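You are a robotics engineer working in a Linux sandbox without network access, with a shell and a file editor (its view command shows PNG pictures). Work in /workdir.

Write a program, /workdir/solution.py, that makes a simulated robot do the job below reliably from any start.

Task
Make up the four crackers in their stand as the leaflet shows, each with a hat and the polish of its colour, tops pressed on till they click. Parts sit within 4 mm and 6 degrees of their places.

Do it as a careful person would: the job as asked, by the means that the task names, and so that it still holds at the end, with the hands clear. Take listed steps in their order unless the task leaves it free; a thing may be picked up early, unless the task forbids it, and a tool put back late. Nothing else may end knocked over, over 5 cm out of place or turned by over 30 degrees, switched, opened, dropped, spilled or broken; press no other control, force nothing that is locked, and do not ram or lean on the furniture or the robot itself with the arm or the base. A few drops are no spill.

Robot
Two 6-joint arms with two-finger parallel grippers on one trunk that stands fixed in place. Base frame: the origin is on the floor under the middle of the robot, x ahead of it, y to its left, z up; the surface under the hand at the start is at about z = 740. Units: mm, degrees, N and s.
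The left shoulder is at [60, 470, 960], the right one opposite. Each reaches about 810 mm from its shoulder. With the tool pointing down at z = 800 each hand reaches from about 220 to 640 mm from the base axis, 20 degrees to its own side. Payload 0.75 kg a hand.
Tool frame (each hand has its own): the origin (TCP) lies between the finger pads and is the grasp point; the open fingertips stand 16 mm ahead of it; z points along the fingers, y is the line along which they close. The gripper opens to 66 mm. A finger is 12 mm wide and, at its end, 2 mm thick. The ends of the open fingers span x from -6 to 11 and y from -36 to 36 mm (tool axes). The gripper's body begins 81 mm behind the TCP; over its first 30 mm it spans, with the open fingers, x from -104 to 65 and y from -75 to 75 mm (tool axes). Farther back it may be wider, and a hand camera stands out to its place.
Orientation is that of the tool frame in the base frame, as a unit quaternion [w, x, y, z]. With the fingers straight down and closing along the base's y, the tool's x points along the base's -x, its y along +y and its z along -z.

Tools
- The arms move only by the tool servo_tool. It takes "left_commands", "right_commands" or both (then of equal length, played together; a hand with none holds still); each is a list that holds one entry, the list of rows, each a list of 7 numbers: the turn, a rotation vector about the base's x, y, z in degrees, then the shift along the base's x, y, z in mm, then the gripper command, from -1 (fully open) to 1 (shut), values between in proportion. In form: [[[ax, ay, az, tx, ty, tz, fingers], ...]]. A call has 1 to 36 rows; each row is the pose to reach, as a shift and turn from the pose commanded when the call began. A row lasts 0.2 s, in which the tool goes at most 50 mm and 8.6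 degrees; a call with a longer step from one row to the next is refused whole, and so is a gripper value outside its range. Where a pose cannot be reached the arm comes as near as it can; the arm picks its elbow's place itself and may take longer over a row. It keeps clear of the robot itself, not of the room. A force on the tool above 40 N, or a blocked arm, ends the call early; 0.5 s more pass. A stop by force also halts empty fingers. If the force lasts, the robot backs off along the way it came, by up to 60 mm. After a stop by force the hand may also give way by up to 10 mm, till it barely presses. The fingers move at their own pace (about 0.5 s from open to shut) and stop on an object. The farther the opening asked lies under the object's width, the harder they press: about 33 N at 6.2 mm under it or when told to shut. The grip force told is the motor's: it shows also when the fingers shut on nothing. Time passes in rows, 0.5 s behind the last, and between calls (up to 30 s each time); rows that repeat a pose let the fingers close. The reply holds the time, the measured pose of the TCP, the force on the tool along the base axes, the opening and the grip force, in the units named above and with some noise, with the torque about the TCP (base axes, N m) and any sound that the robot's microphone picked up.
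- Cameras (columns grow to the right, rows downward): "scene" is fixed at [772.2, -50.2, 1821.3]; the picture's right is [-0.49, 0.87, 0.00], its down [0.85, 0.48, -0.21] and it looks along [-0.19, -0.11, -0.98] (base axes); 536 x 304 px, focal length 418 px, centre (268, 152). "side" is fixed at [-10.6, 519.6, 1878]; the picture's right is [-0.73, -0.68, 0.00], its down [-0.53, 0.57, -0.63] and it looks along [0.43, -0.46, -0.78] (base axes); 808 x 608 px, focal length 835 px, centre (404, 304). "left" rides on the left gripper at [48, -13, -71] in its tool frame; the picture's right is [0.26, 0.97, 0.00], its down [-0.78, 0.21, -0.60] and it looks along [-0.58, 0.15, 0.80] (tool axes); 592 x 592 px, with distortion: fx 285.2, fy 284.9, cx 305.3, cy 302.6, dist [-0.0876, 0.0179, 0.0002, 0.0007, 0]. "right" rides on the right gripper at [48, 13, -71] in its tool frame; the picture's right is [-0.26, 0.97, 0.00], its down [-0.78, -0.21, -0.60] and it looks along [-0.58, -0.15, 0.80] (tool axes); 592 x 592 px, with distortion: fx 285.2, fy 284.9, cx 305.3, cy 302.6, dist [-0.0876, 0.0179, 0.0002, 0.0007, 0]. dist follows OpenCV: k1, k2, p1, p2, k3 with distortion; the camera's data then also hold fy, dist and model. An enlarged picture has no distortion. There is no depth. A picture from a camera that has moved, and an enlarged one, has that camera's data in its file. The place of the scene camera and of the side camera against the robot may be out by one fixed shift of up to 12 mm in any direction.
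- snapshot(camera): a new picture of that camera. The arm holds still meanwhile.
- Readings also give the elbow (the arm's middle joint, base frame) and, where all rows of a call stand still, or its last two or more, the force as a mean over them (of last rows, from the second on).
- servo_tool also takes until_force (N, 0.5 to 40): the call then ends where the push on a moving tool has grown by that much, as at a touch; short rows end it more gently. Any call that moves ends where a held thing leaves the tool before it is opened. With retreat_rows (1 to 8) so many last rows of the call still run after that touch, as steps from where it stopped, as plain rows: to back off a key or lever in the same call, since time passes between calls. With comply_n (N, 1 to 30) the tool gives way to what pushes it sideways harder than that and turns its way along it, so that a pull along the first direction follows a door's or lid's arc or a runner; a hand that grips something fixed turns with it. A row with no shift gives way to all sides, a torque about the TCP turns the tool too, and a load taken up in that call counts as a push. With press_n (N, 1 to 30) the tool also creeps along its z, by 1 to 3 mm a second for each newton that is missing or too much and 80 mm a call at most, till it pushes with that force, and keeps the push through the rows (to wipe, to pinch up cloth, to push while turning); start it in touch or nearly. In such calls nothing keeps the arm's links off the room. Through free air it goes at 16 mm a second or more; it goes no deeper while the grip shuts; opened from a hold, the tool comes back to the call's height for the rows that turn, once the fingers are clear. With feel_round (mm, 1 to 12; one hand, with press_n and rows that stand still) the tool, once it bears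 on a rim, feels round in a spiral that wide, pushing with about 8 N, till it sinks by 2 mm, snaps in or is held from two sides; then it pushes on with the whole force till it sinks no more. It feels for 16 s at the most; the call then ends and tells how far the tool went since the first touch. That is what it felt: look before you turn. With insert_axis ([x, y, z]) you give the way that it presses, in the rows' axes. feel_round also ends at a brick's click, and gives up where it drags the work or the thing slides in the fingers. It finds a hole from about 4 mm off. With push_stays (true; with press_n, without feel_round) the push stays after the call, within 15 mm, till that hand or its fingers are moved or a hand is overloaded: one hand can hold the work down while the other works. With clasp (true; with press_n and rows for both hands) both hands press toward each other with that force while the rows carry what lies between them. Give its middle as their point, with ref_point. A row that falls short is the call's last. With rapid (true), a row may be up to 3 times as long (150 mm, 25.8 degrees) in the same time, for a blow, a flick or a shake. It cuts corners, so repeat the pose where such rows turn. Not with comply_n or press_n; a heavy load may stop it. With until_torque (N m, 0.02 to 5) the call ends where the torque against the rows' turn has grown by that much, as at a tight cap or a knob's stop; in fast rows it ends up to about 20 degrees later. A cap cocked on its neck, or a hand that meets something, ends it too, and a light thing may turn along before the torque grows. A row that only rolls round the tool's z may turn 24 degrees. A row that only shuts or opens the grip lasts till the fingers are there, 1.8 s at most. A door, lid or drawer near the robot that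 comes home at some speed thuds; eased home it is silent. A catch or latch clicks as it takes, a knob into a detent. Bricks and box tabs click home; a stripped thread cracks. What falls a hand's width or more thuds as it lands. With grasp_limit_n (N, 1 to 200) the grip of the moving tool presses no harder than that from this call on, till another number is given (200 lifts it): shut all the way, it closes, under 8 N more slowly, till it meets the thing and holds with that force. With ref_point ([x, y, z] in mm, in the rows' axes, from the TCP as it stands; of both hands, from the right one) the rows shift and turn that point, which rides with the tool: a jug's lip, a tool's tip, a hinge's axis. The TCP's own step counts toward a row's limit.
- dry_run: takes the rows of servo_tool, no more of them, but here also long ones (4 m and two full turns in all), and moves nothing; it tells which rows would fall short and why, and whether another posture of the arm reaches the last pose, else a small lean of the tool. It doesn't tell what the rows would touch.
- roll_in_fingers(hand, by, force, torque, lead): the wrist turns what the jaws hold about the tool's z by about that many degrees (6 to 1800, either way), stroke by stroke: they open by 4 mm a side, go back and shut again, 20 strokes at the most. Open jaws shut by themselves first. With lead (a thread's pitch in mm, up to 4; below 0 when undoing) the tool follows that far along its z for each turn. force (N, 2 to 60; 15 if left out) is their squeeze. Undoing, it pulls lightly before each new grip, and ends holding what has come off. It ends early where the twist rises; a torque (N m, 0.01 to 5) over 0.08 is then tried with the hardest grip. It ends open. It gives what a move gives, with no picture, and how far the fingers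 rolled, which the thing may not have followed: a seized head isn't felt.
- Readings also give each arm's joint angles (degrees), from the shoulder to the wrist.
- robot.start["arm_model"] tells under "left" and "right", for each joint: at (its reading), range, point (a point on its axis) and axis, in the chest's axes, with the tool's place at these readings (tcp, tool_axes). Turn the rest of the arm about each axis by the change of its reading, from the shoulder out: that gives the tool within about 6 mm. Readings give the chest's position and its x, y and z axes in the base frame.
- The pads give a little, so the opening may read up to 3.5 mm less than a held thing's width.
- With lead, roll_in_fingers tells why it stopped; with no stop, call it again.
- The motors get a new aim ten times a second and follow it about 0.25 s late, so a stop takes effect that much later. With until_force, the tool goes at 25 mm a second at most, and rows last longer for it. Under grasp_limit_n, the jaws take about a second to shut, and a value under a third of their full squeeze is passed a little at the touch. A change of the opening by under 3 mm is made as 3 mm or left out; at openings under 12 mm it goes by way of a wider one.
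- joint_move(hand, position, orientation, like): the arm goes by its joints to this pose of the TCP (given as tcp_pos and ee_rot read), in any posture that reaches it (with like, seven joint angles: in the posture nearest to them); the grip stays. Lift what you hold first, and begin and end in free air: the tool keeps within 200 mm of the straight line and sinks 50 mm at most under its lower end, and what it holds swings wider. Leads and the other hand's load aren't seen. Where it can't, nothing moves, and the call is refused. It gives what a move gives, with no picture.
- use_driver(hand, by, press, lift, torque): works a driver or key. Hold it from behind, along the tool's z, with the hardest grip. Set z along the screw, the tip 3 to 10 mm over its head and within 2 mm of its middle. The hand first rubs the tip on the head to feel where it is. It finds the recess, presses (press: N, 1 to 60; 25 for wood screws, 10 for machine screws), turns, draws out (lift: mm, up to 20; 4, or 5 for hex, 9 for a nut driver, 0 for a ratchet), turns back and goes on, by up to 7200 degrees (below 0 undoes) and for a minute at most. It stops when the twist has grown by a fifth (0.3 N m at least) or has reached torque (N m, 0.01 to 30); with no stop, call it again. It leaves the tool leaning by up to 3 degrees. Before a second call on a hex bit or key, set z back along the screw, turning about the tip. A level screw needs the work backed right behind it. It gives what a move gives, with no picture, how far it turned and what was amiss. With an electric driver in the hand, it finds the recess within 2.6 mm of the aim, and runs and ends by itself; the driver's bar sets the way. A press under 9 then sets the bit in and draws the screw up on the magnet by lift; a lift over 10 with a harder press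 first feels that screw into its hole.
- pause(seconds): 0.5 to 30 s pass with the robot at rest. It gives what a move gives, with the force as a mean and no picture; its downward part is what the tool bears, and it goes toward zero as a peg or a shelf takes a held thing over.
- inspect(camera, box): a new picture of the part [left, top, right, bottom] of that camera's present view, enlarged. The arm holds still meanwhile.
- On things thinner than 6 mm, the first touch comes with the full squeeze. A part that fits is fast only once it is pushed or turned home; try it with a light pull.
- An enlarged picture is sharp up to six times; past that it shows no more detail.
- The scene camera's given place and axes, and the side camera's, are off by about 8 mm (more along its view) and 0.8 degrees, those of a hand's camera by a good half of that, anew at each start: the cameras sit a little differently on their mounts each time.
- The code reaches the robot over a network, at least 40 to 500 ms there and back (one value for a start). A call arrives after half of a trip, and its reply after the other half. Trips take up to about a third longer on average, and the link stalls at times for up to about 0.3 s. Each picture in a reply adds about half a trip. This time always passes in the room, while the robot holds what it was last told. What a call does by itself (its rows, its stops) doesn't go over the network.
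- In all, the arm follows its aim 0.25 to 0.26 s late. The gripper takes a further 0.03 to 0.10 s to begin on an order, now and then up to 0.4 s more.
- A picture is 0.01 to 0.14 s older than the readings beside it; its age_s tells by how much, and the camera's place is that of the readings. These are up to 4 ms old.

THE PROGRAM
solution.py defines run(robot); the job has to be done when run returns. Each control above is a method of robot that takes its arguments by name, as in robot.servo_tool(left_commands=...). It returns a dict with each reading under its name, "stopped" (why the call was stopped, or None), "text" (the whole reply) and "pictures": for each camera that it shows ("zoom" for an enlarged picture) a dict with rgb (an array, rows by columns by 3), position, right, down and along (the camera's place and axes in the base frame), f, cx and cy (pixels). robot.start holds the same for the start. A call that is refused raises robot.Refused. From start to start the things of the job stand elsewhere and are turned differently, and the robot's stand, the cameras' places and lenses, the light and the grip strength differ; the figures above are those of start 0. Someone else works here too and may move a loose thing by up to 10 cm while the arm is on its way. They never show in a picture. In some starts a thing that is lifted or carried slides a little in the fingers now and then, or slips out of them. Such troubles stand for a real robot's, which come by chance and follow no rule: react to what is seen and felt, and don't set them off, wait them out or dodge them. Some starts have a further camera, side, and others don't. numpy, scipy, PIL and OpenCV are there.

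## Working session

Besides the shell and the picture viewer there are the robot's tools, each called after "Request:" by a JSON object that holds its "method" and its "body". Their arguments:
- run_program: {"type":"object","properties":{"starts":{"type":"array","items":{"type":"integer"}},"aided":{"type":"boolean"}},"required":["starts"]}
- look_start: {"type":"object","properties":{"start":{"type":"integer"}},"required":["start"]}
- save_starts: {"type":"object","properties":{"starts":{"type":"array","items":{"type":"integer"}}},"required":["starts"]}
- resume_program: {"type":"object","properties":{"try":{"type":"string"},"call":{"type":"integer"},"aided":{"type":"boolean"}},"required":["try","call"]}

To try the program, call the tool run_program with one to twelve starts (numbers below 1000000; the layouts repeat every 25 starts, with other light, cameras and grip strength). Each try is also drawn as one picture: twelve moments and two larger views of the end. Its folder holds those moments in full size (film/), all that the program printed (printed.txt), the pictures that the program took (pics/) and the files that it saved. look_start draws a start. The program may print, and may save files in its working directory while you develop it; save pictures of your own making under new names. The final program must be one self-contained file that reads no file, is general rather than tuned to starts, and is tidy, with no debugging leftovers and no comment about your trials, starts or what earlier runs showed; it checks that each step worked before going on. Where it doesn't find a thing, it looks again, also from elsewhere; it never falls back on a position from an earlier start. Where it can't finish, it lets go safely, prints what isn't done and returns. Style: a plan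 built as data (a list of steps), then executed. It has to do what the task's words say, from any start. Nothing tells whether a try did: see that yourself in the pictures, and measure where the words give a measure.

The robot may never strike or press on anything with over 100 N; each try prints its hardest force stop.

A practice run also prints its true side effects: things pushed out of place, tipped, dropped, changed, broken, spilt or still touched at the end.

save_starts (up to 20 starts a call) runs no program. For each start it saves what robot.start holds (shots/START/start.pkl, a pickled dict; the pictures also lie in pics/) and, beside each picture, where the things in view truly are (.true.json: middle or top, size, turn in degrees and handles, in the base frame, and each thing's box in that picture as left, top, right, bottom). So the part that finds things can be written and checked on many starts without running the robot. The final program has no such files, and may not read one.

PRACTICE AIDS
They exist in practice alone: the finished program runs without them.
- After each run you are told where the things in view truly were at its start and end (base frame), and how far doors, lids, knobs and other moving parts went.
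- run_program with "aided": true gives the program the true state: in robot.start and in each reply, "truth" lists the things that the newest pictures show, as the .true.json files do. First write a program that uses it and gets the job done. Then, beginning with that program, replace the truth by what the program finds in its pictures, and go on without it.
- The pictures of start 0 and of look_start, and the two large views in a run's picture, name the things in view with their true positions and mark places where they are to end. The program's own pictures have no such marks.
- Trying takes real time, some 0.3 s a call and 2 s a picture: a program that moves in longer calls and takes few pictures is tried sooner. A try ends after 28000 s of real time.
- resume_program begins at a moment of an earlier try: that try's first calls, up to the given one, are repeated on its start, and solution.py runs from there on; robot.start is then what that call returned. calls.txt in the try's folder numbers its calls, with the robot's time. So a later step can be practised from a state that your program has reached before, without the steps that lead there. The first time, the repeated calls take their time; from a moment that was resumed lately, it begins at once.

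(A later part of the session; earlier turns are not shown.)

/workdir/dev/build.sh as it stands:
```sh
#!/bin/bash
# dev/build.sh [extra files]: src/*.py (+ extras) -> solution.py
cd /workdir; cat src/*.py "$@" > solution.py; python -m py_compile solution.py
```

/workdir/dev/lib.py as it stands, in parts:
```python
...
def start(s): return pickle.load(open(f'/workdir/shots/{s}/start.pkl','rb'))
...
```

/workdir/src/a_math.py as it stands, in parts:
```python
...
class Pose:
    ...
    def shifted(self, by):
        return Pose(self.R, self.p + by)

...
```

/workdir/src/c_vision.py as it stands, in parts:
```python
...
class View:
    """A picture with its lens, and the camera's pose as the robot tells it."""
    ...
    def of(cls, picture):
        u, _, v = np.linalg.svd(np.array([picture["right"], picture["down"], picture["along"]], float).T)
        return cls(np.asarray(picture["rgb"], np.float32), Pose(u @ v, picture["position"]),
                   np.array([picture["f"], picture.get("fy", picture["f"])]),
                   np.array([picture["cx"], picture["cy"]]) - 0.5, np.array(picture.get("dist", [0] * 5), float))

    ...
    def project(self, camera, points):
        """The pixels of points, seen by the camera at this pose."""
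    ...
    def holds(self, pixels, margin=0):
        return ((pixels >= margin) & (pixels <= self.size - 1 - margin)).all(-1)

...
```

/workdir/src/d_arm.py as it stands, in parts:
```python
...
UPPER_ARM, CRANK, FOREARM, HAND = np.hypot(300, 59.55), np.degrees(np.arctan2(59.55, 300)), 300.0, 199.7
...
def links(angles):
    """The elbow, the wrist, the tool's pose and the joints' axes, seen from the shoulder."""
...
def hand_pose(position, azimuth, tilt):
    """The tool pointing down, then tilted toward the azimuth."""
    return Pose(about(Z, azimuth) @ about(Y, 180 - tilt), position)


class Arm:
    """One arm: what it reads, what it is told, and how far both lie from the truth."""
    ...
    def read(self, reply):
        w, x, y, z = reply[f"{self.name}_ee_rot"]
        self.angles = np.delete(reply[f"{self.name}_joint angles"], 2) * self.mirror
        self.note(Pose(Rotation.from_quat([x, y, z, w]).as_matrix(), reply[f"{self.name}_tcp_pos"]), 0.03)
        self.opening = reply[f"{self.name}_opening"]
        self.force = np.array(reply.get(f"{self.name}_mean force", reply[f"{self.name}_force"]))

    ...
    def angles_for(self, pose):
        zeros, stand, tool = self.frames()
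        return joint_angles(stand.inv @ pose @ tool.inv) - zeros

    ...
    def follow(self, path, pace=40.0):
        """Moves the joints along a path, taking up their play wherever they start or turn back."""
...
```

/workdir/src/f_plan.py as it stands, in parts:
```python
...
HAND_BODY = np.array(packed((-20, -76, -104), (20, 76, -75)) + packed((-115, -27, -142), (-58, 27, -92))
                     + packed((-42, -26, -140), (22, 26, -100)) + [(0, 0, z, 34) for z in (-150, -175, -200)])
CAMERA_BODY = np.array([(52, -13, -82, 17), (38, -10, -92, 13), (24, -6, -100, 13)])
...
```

View /tmp/a.png

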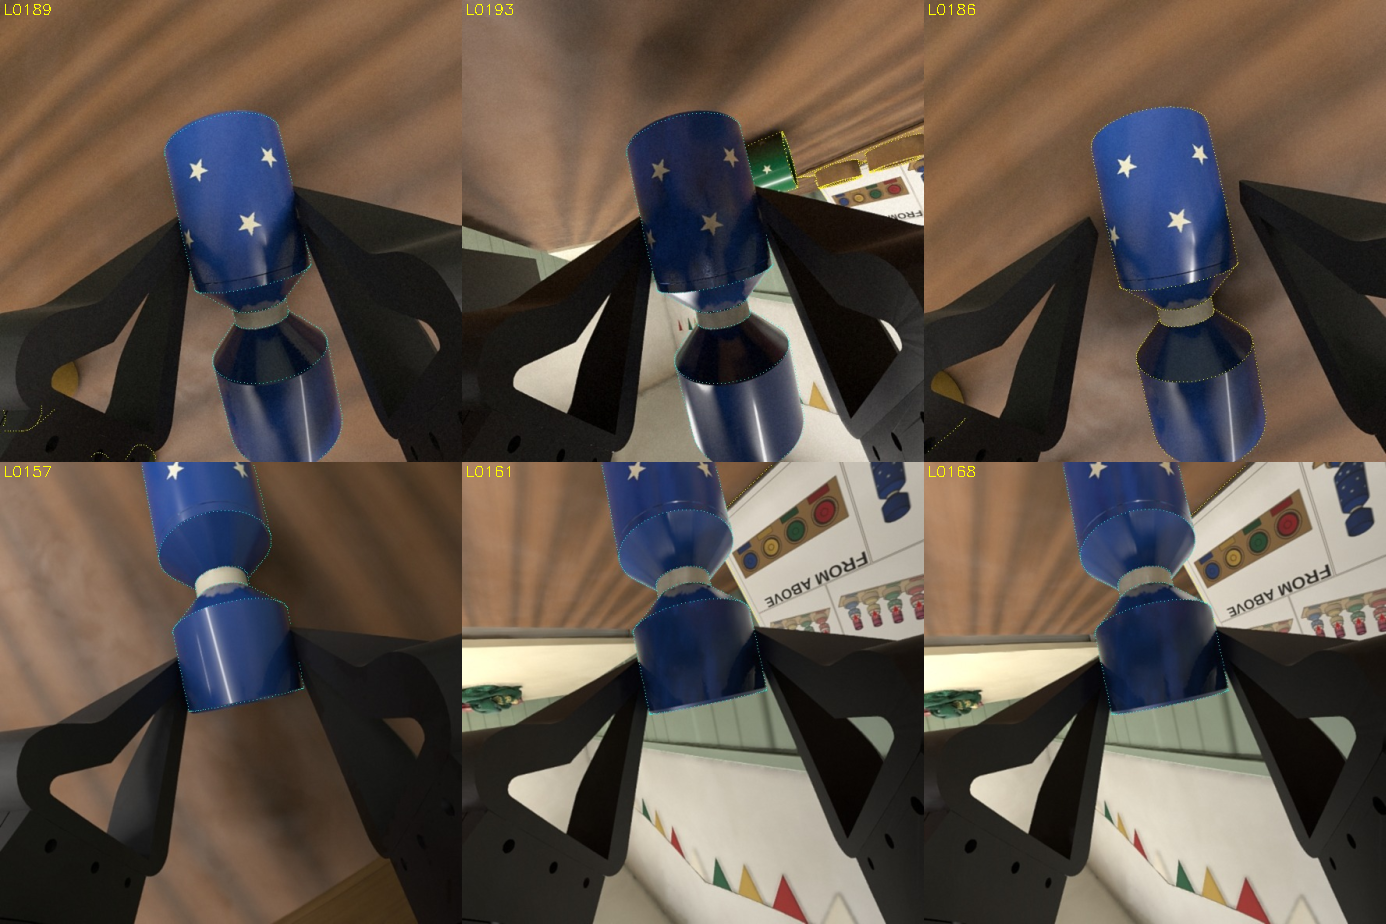

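View /workdir/runs/020_start3/film.png

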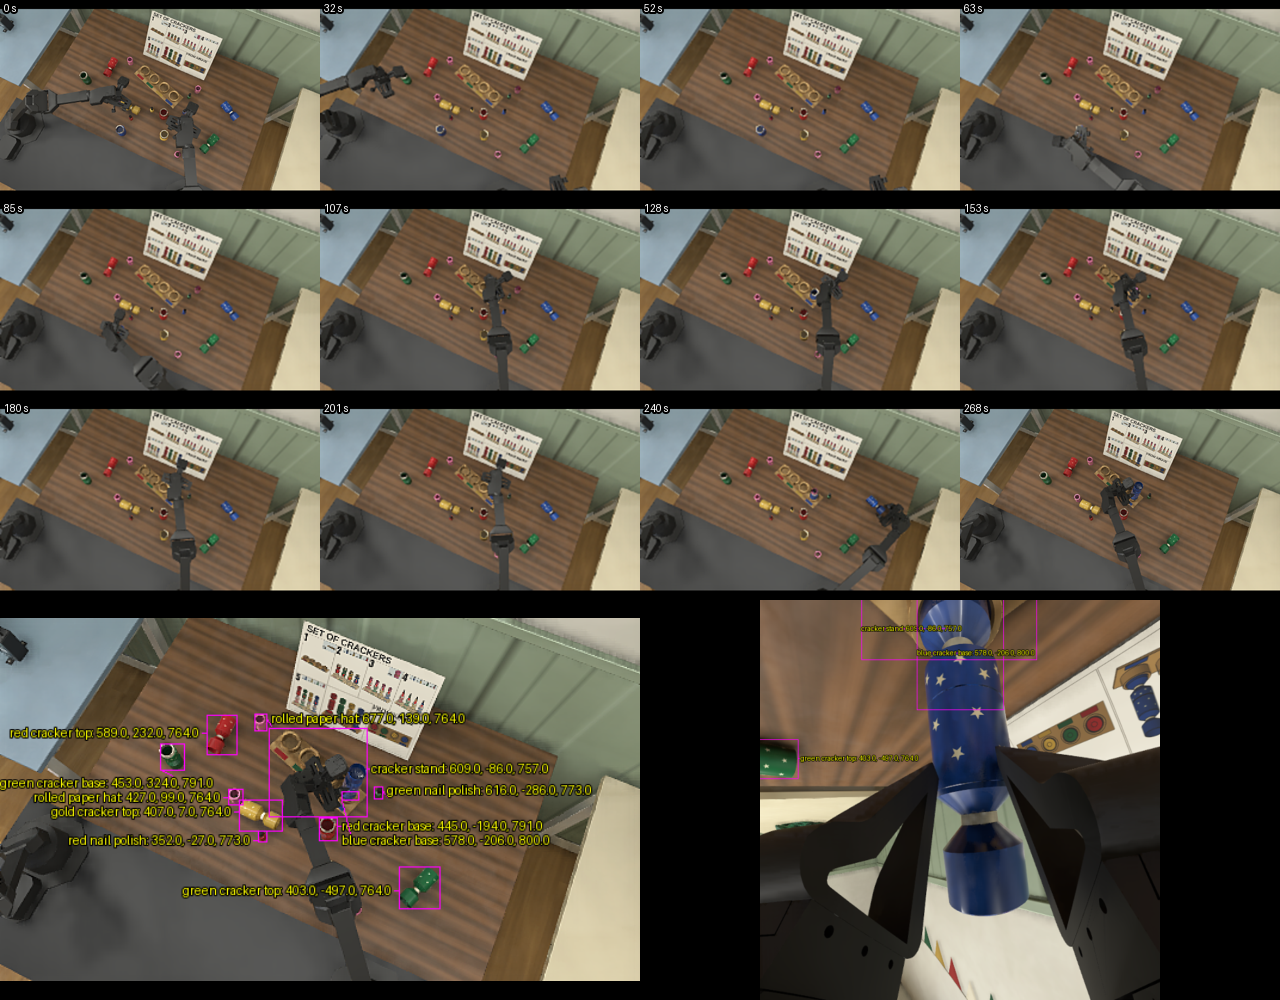

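```bash
cd /workdir && cat > /tmp/j.py <<'EOF'
exec(open('/workdir/dev/lib.py').read())
for s in (0,1,2,4):
  for cam in ('scene','side'):
    p=start(s)['pictures'].get(cam)
    if p is None: continue
    v=View.of(p); out=[]
    for z in (780,833,880):
        xs=[]
        for y in (-300,-150,0,150):
            pts=np.c_[np.arange(60,330,1.),np.full(270,y),np.full(270,z)]
            px=v.project(v.pose,pts); ok=v.holds(px)
            sat=cv2.cvtColor(v.image/255,cv2.COLOR_RGB2HSV)[...,1]
            val=cv2.remap(sat,px[None].astype(np.float32),None,cv2.INTER_LINEAR)[0]
            k=np.argmax((val>0.3)&ok); xs.append(int(pts[k,0]))
        out.append((z,xs))
    print(s,cam,out)
EOF
python /tmp/j.py
```

```text
0 scene [(780, [169, 183, 168, 173]), (833, [204, 174, 201, 163]), (880, [231, 219, 227, 79])]
0 side [(780, [195, 181, 181, 182]), (833, [174, 172, 172, 173]), (880, [165, 164, 164, 164])]
1 scene [(780, [202, 206, 204, 205]), (833, [201, 205, 202, 205]), (880, [200, 203, 201, 203])]
1 side [(780, [214, 215, 247, 215]), (833, [191, 194, 192, 192]), (880, [169, 201, 170, 168])]
2 scene [(780, [161, 263, 160, 104]), (833, [185, 174, 183, 129]), (880, [205, 197, 204, 130])]
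2 side [(780, [167, 167, 167, 167]), (833, [181, 181, 180, 181]), (880, [193, 192, 193, 192])]
4 scene [(780, [160, 161, 163, 161]), (833, [159, 159, 161, 161]), (880, [158, 158, 160, 159])]
4 side [(780, [171, 168, 174, 175]), (833, [178, 179, 181, 182]), (880, [183, 185, 182, 188])]
```

```bash
cd /workdir && cat > dev/x_probe.py <<'EOF'


def run(robot):
    import re
    arm = Arm(robot, "left", 1)
    arm.follow([arm.angles_for(hand_pose([330, 100, 950], -50, 0))])
    origin = links(arm.aim)[2].shifted(arm.shoulder)
    for y in (150, 30):
      for az, tilt in ((-90, 0), (0, 55), (0, 80)):
        for z in (770, 810, 850, 890, 930):
            xs = np.arange(400, 40, -10)
            poses = [hand_pose([x, y, z], az, tilt) for x in xs]
            rows = [[*map(float, t[3:]), *map(float, t[:3]), -1] for t in map(origin.twist_to, poses)]
            r = robot.dry_run(left_commands=[rows])
            m = re.findall(r"row (\d+): ([^;]*)", r['text'])
            if m:
                k = int(m[0][0]) - 1; P = poses[k]
                body = np.vstack([HAND_BODY, CAMERA_BODY]); c = P(body[:, :3])
                print(y, az, tilt, z, 'x', xs[k], m[0][1][:40], 'wrist', (P.p - HAND * P.axis).round(), 'cam', P([52, -13, -82]).round())
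            else: print(y, az, tilt, z, 'ok', r['text'][-100:].replace('\n', ' '))
EOF
dev/build.sh dev/x_probe.py
```

```text
(no output)
```

Request:
{"method": "run_program", "body": {"starts": [1]}}

```text
start 1: the program ran to its end; ended at 6 s after 31 calls; force stops 0; side effects: none; picture: runs/021_start1/film.png
truly, at the start (base frame, mm): cracker stand middle [572.0, -173.0, 757.0], turned -89.0 degrees; red cracker base middle [525.0, -443.0, 791.0], turned -22.0 degrees; rolled paper hat middle [375.0, -12.0, 764.0], turned -98.0 degrees; red nail polish middle [294.0, -154.0, 773.0], turned 152.0 degrees; green cracker base middle [688.0, -77.0, 791.0], turned -6.0 degrees; rolled paper hat middle [315.0, 128.0, 764.0], turned -111.0 degrees; green nail polish middle [443.0, 43.0, 773.0], turned -134.0 degrees; gold cracker base middle [411.0, -385.0, 791.0], turned -136.0 degrees; rolled paper hat middle [461.0, -52.0, 764.0], turned -104.0 degrees; gold nail polish middle [446.0, -240.0, 773.0], turned -163.0 degrees; blue cracker base middle [409.0, 192.0, 791.0], turned 95.0 degrees; rolled paper hat middle [447.0, -540.0, 764.0], turned 42.0 degrees; blue nail polish middle [455.0, -153.0, 773.0], turned -143.0 degrees; red cracker top middle [667.0, 84.0, 764.0], turned 128.0 degrees; green cracker top middle [269.0, -243.0, 764.0], turned 175.0 degrees; gold cracker top middle [540.0, 118.0, 764.0], turned 131.0 degrees
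truly, at the end (base frame, mm): cracker stand middle [572.0, -173.0, 757.0], turned -89.0 degrees; red cracker base middle [525.0, -443.0, 791.0], turned -22.0 degrees; rolled paper hat middle [375.0, -12.0, 764.0], turned -98.0 degrees; red nail polish middle [294.0, -154.0, 773.0], turned 152.0 degrees; green cracker base middle [688.0, -77.0, 791.0], turned -6.0 degrees; rolled paper hat middle [315.0, 128.0, 764.0], turned -111.0 degrees; green nail polish middle [443.0, 43.0, 773.0], turned -134.0 degrees; gold cracker base middle [411.0, -385.0, 791.0], turned -136.0 degrees; rolled paper hat middle [461.0, -52.0, 764.0], turned -104.0 degrees; gold nail polish middle [446.0, -240.0, 773.0], turned -163.0 degrees; blue cracker base middle [409.0, 192.0, 791.0], turned 95.0 degrees; rolled paper hat middle [447.0, -540.0, 764.0], turned 42.0 degrees; blue nail polish middle [455.0, -153.0, 773.0], turned -143.0 degrees; red cracker top middle [667.0, 84.0, 764.0], turned 128.0 degrees; green cracker top middle [269.0, -243.0, 764.0], turned 175.0 degrees; gold cracker top middle [540.0, 118.0, 764.0], turned 131.0 degrees
150 -90 0 770 x 230 the arm would meet the robot's body wrist [230. 150. 970.] cam [217. 202. 852.]
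150 -90 0 810 x 220 the arm would meet the robot's body wrist [ 220.  150. 1010.] cam [207. 202. 892.]
150 -90 0 850 x 210 the arm would meet the robot's body wrist [ 210.  150. 1050.] cam [197. 202. 932.]
150 -90 0 890 ok every row is in reach
150 -90 0 930 ok every row is in reach
150 0 55 770 x 330 the arm would meet the robot's body wrist [166. 150. 885.] cam [233. 137. 774.]
150 0 55 810 x 280 the arm would meet the robot's body wrist [116. 150. 925.] cam [183. 137. 814.]
150 0 55 850 x 170 the arm would meet the robot's body wrist [  6. 150. 965.] cam [ 73. 137. 854.]
150 0 55 890 ok every row is in reach
150 0 55 930 ok every row is in reach
150 0 80 770 x 390 the arm would meet the robot's body wrist [193. 150. 805.] cam [300. 137. 733.]
150 0 80 810 x 390 the arm would meet the robot's body wrist [193. 150. 845.] cam [300. 137. 773.]
150 0 80 850 x 320 the arm would meet the robot's body wrist [123. 150. 885.] cam [230. 137. 813.]
150 0 80 890 ok every row is in reach
150 0 80 930 ok every row is in reach
30 -90 0 770 x 230 the arm would meet the robot's body wrist [230.  30. 970.] cam [217.  82. 852.]
30 -90 0 810 x 220 the arm would meet the robot's body wrist [ 220.   30. 1010.] cam [207.  82. 892.]
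30 -90 0 850 x 210 the arm would meet the robot's body wrist [ 210.   30. 1050.] cam [197.  82. 932.]
30 -90 0 890 ok every row is in reach
30 -90 0 930 ok every row is in reach
30 0 55 770 x 330 the arm would meet the robot's body wrist [166.  30. 885.] cam [233.  17. 774.]
30 0 55 810 x 280 the arm would meet the robot's body wrist [116.  30. 925.] cam [183.  17. 814.]
30 0 55 850 x 170 the arm would meet the robot's body wrist [  6.  30. 965.] cam [ 73.  17. 854.]
30 0 55 890 ok every row is in reach
30 0 55 930 ok every row is in reach
30 0 80 770 x 400 the arm would meet the robot's body wrist [203.  30. 805.] cam [310.  17. 733.]
30 0 80 810 x 390 the arm would meet the robot's body wrist [193.  30. 845.] cam [300.  17. 773.]
30 0 80 850 x 330 the arm would meet the robot's body wrist [133.  30. 885.] cam [240.  17. 813.]
30 0 80 890 ok every row is in reach
30 0 80 930 ok every row is in reach
```

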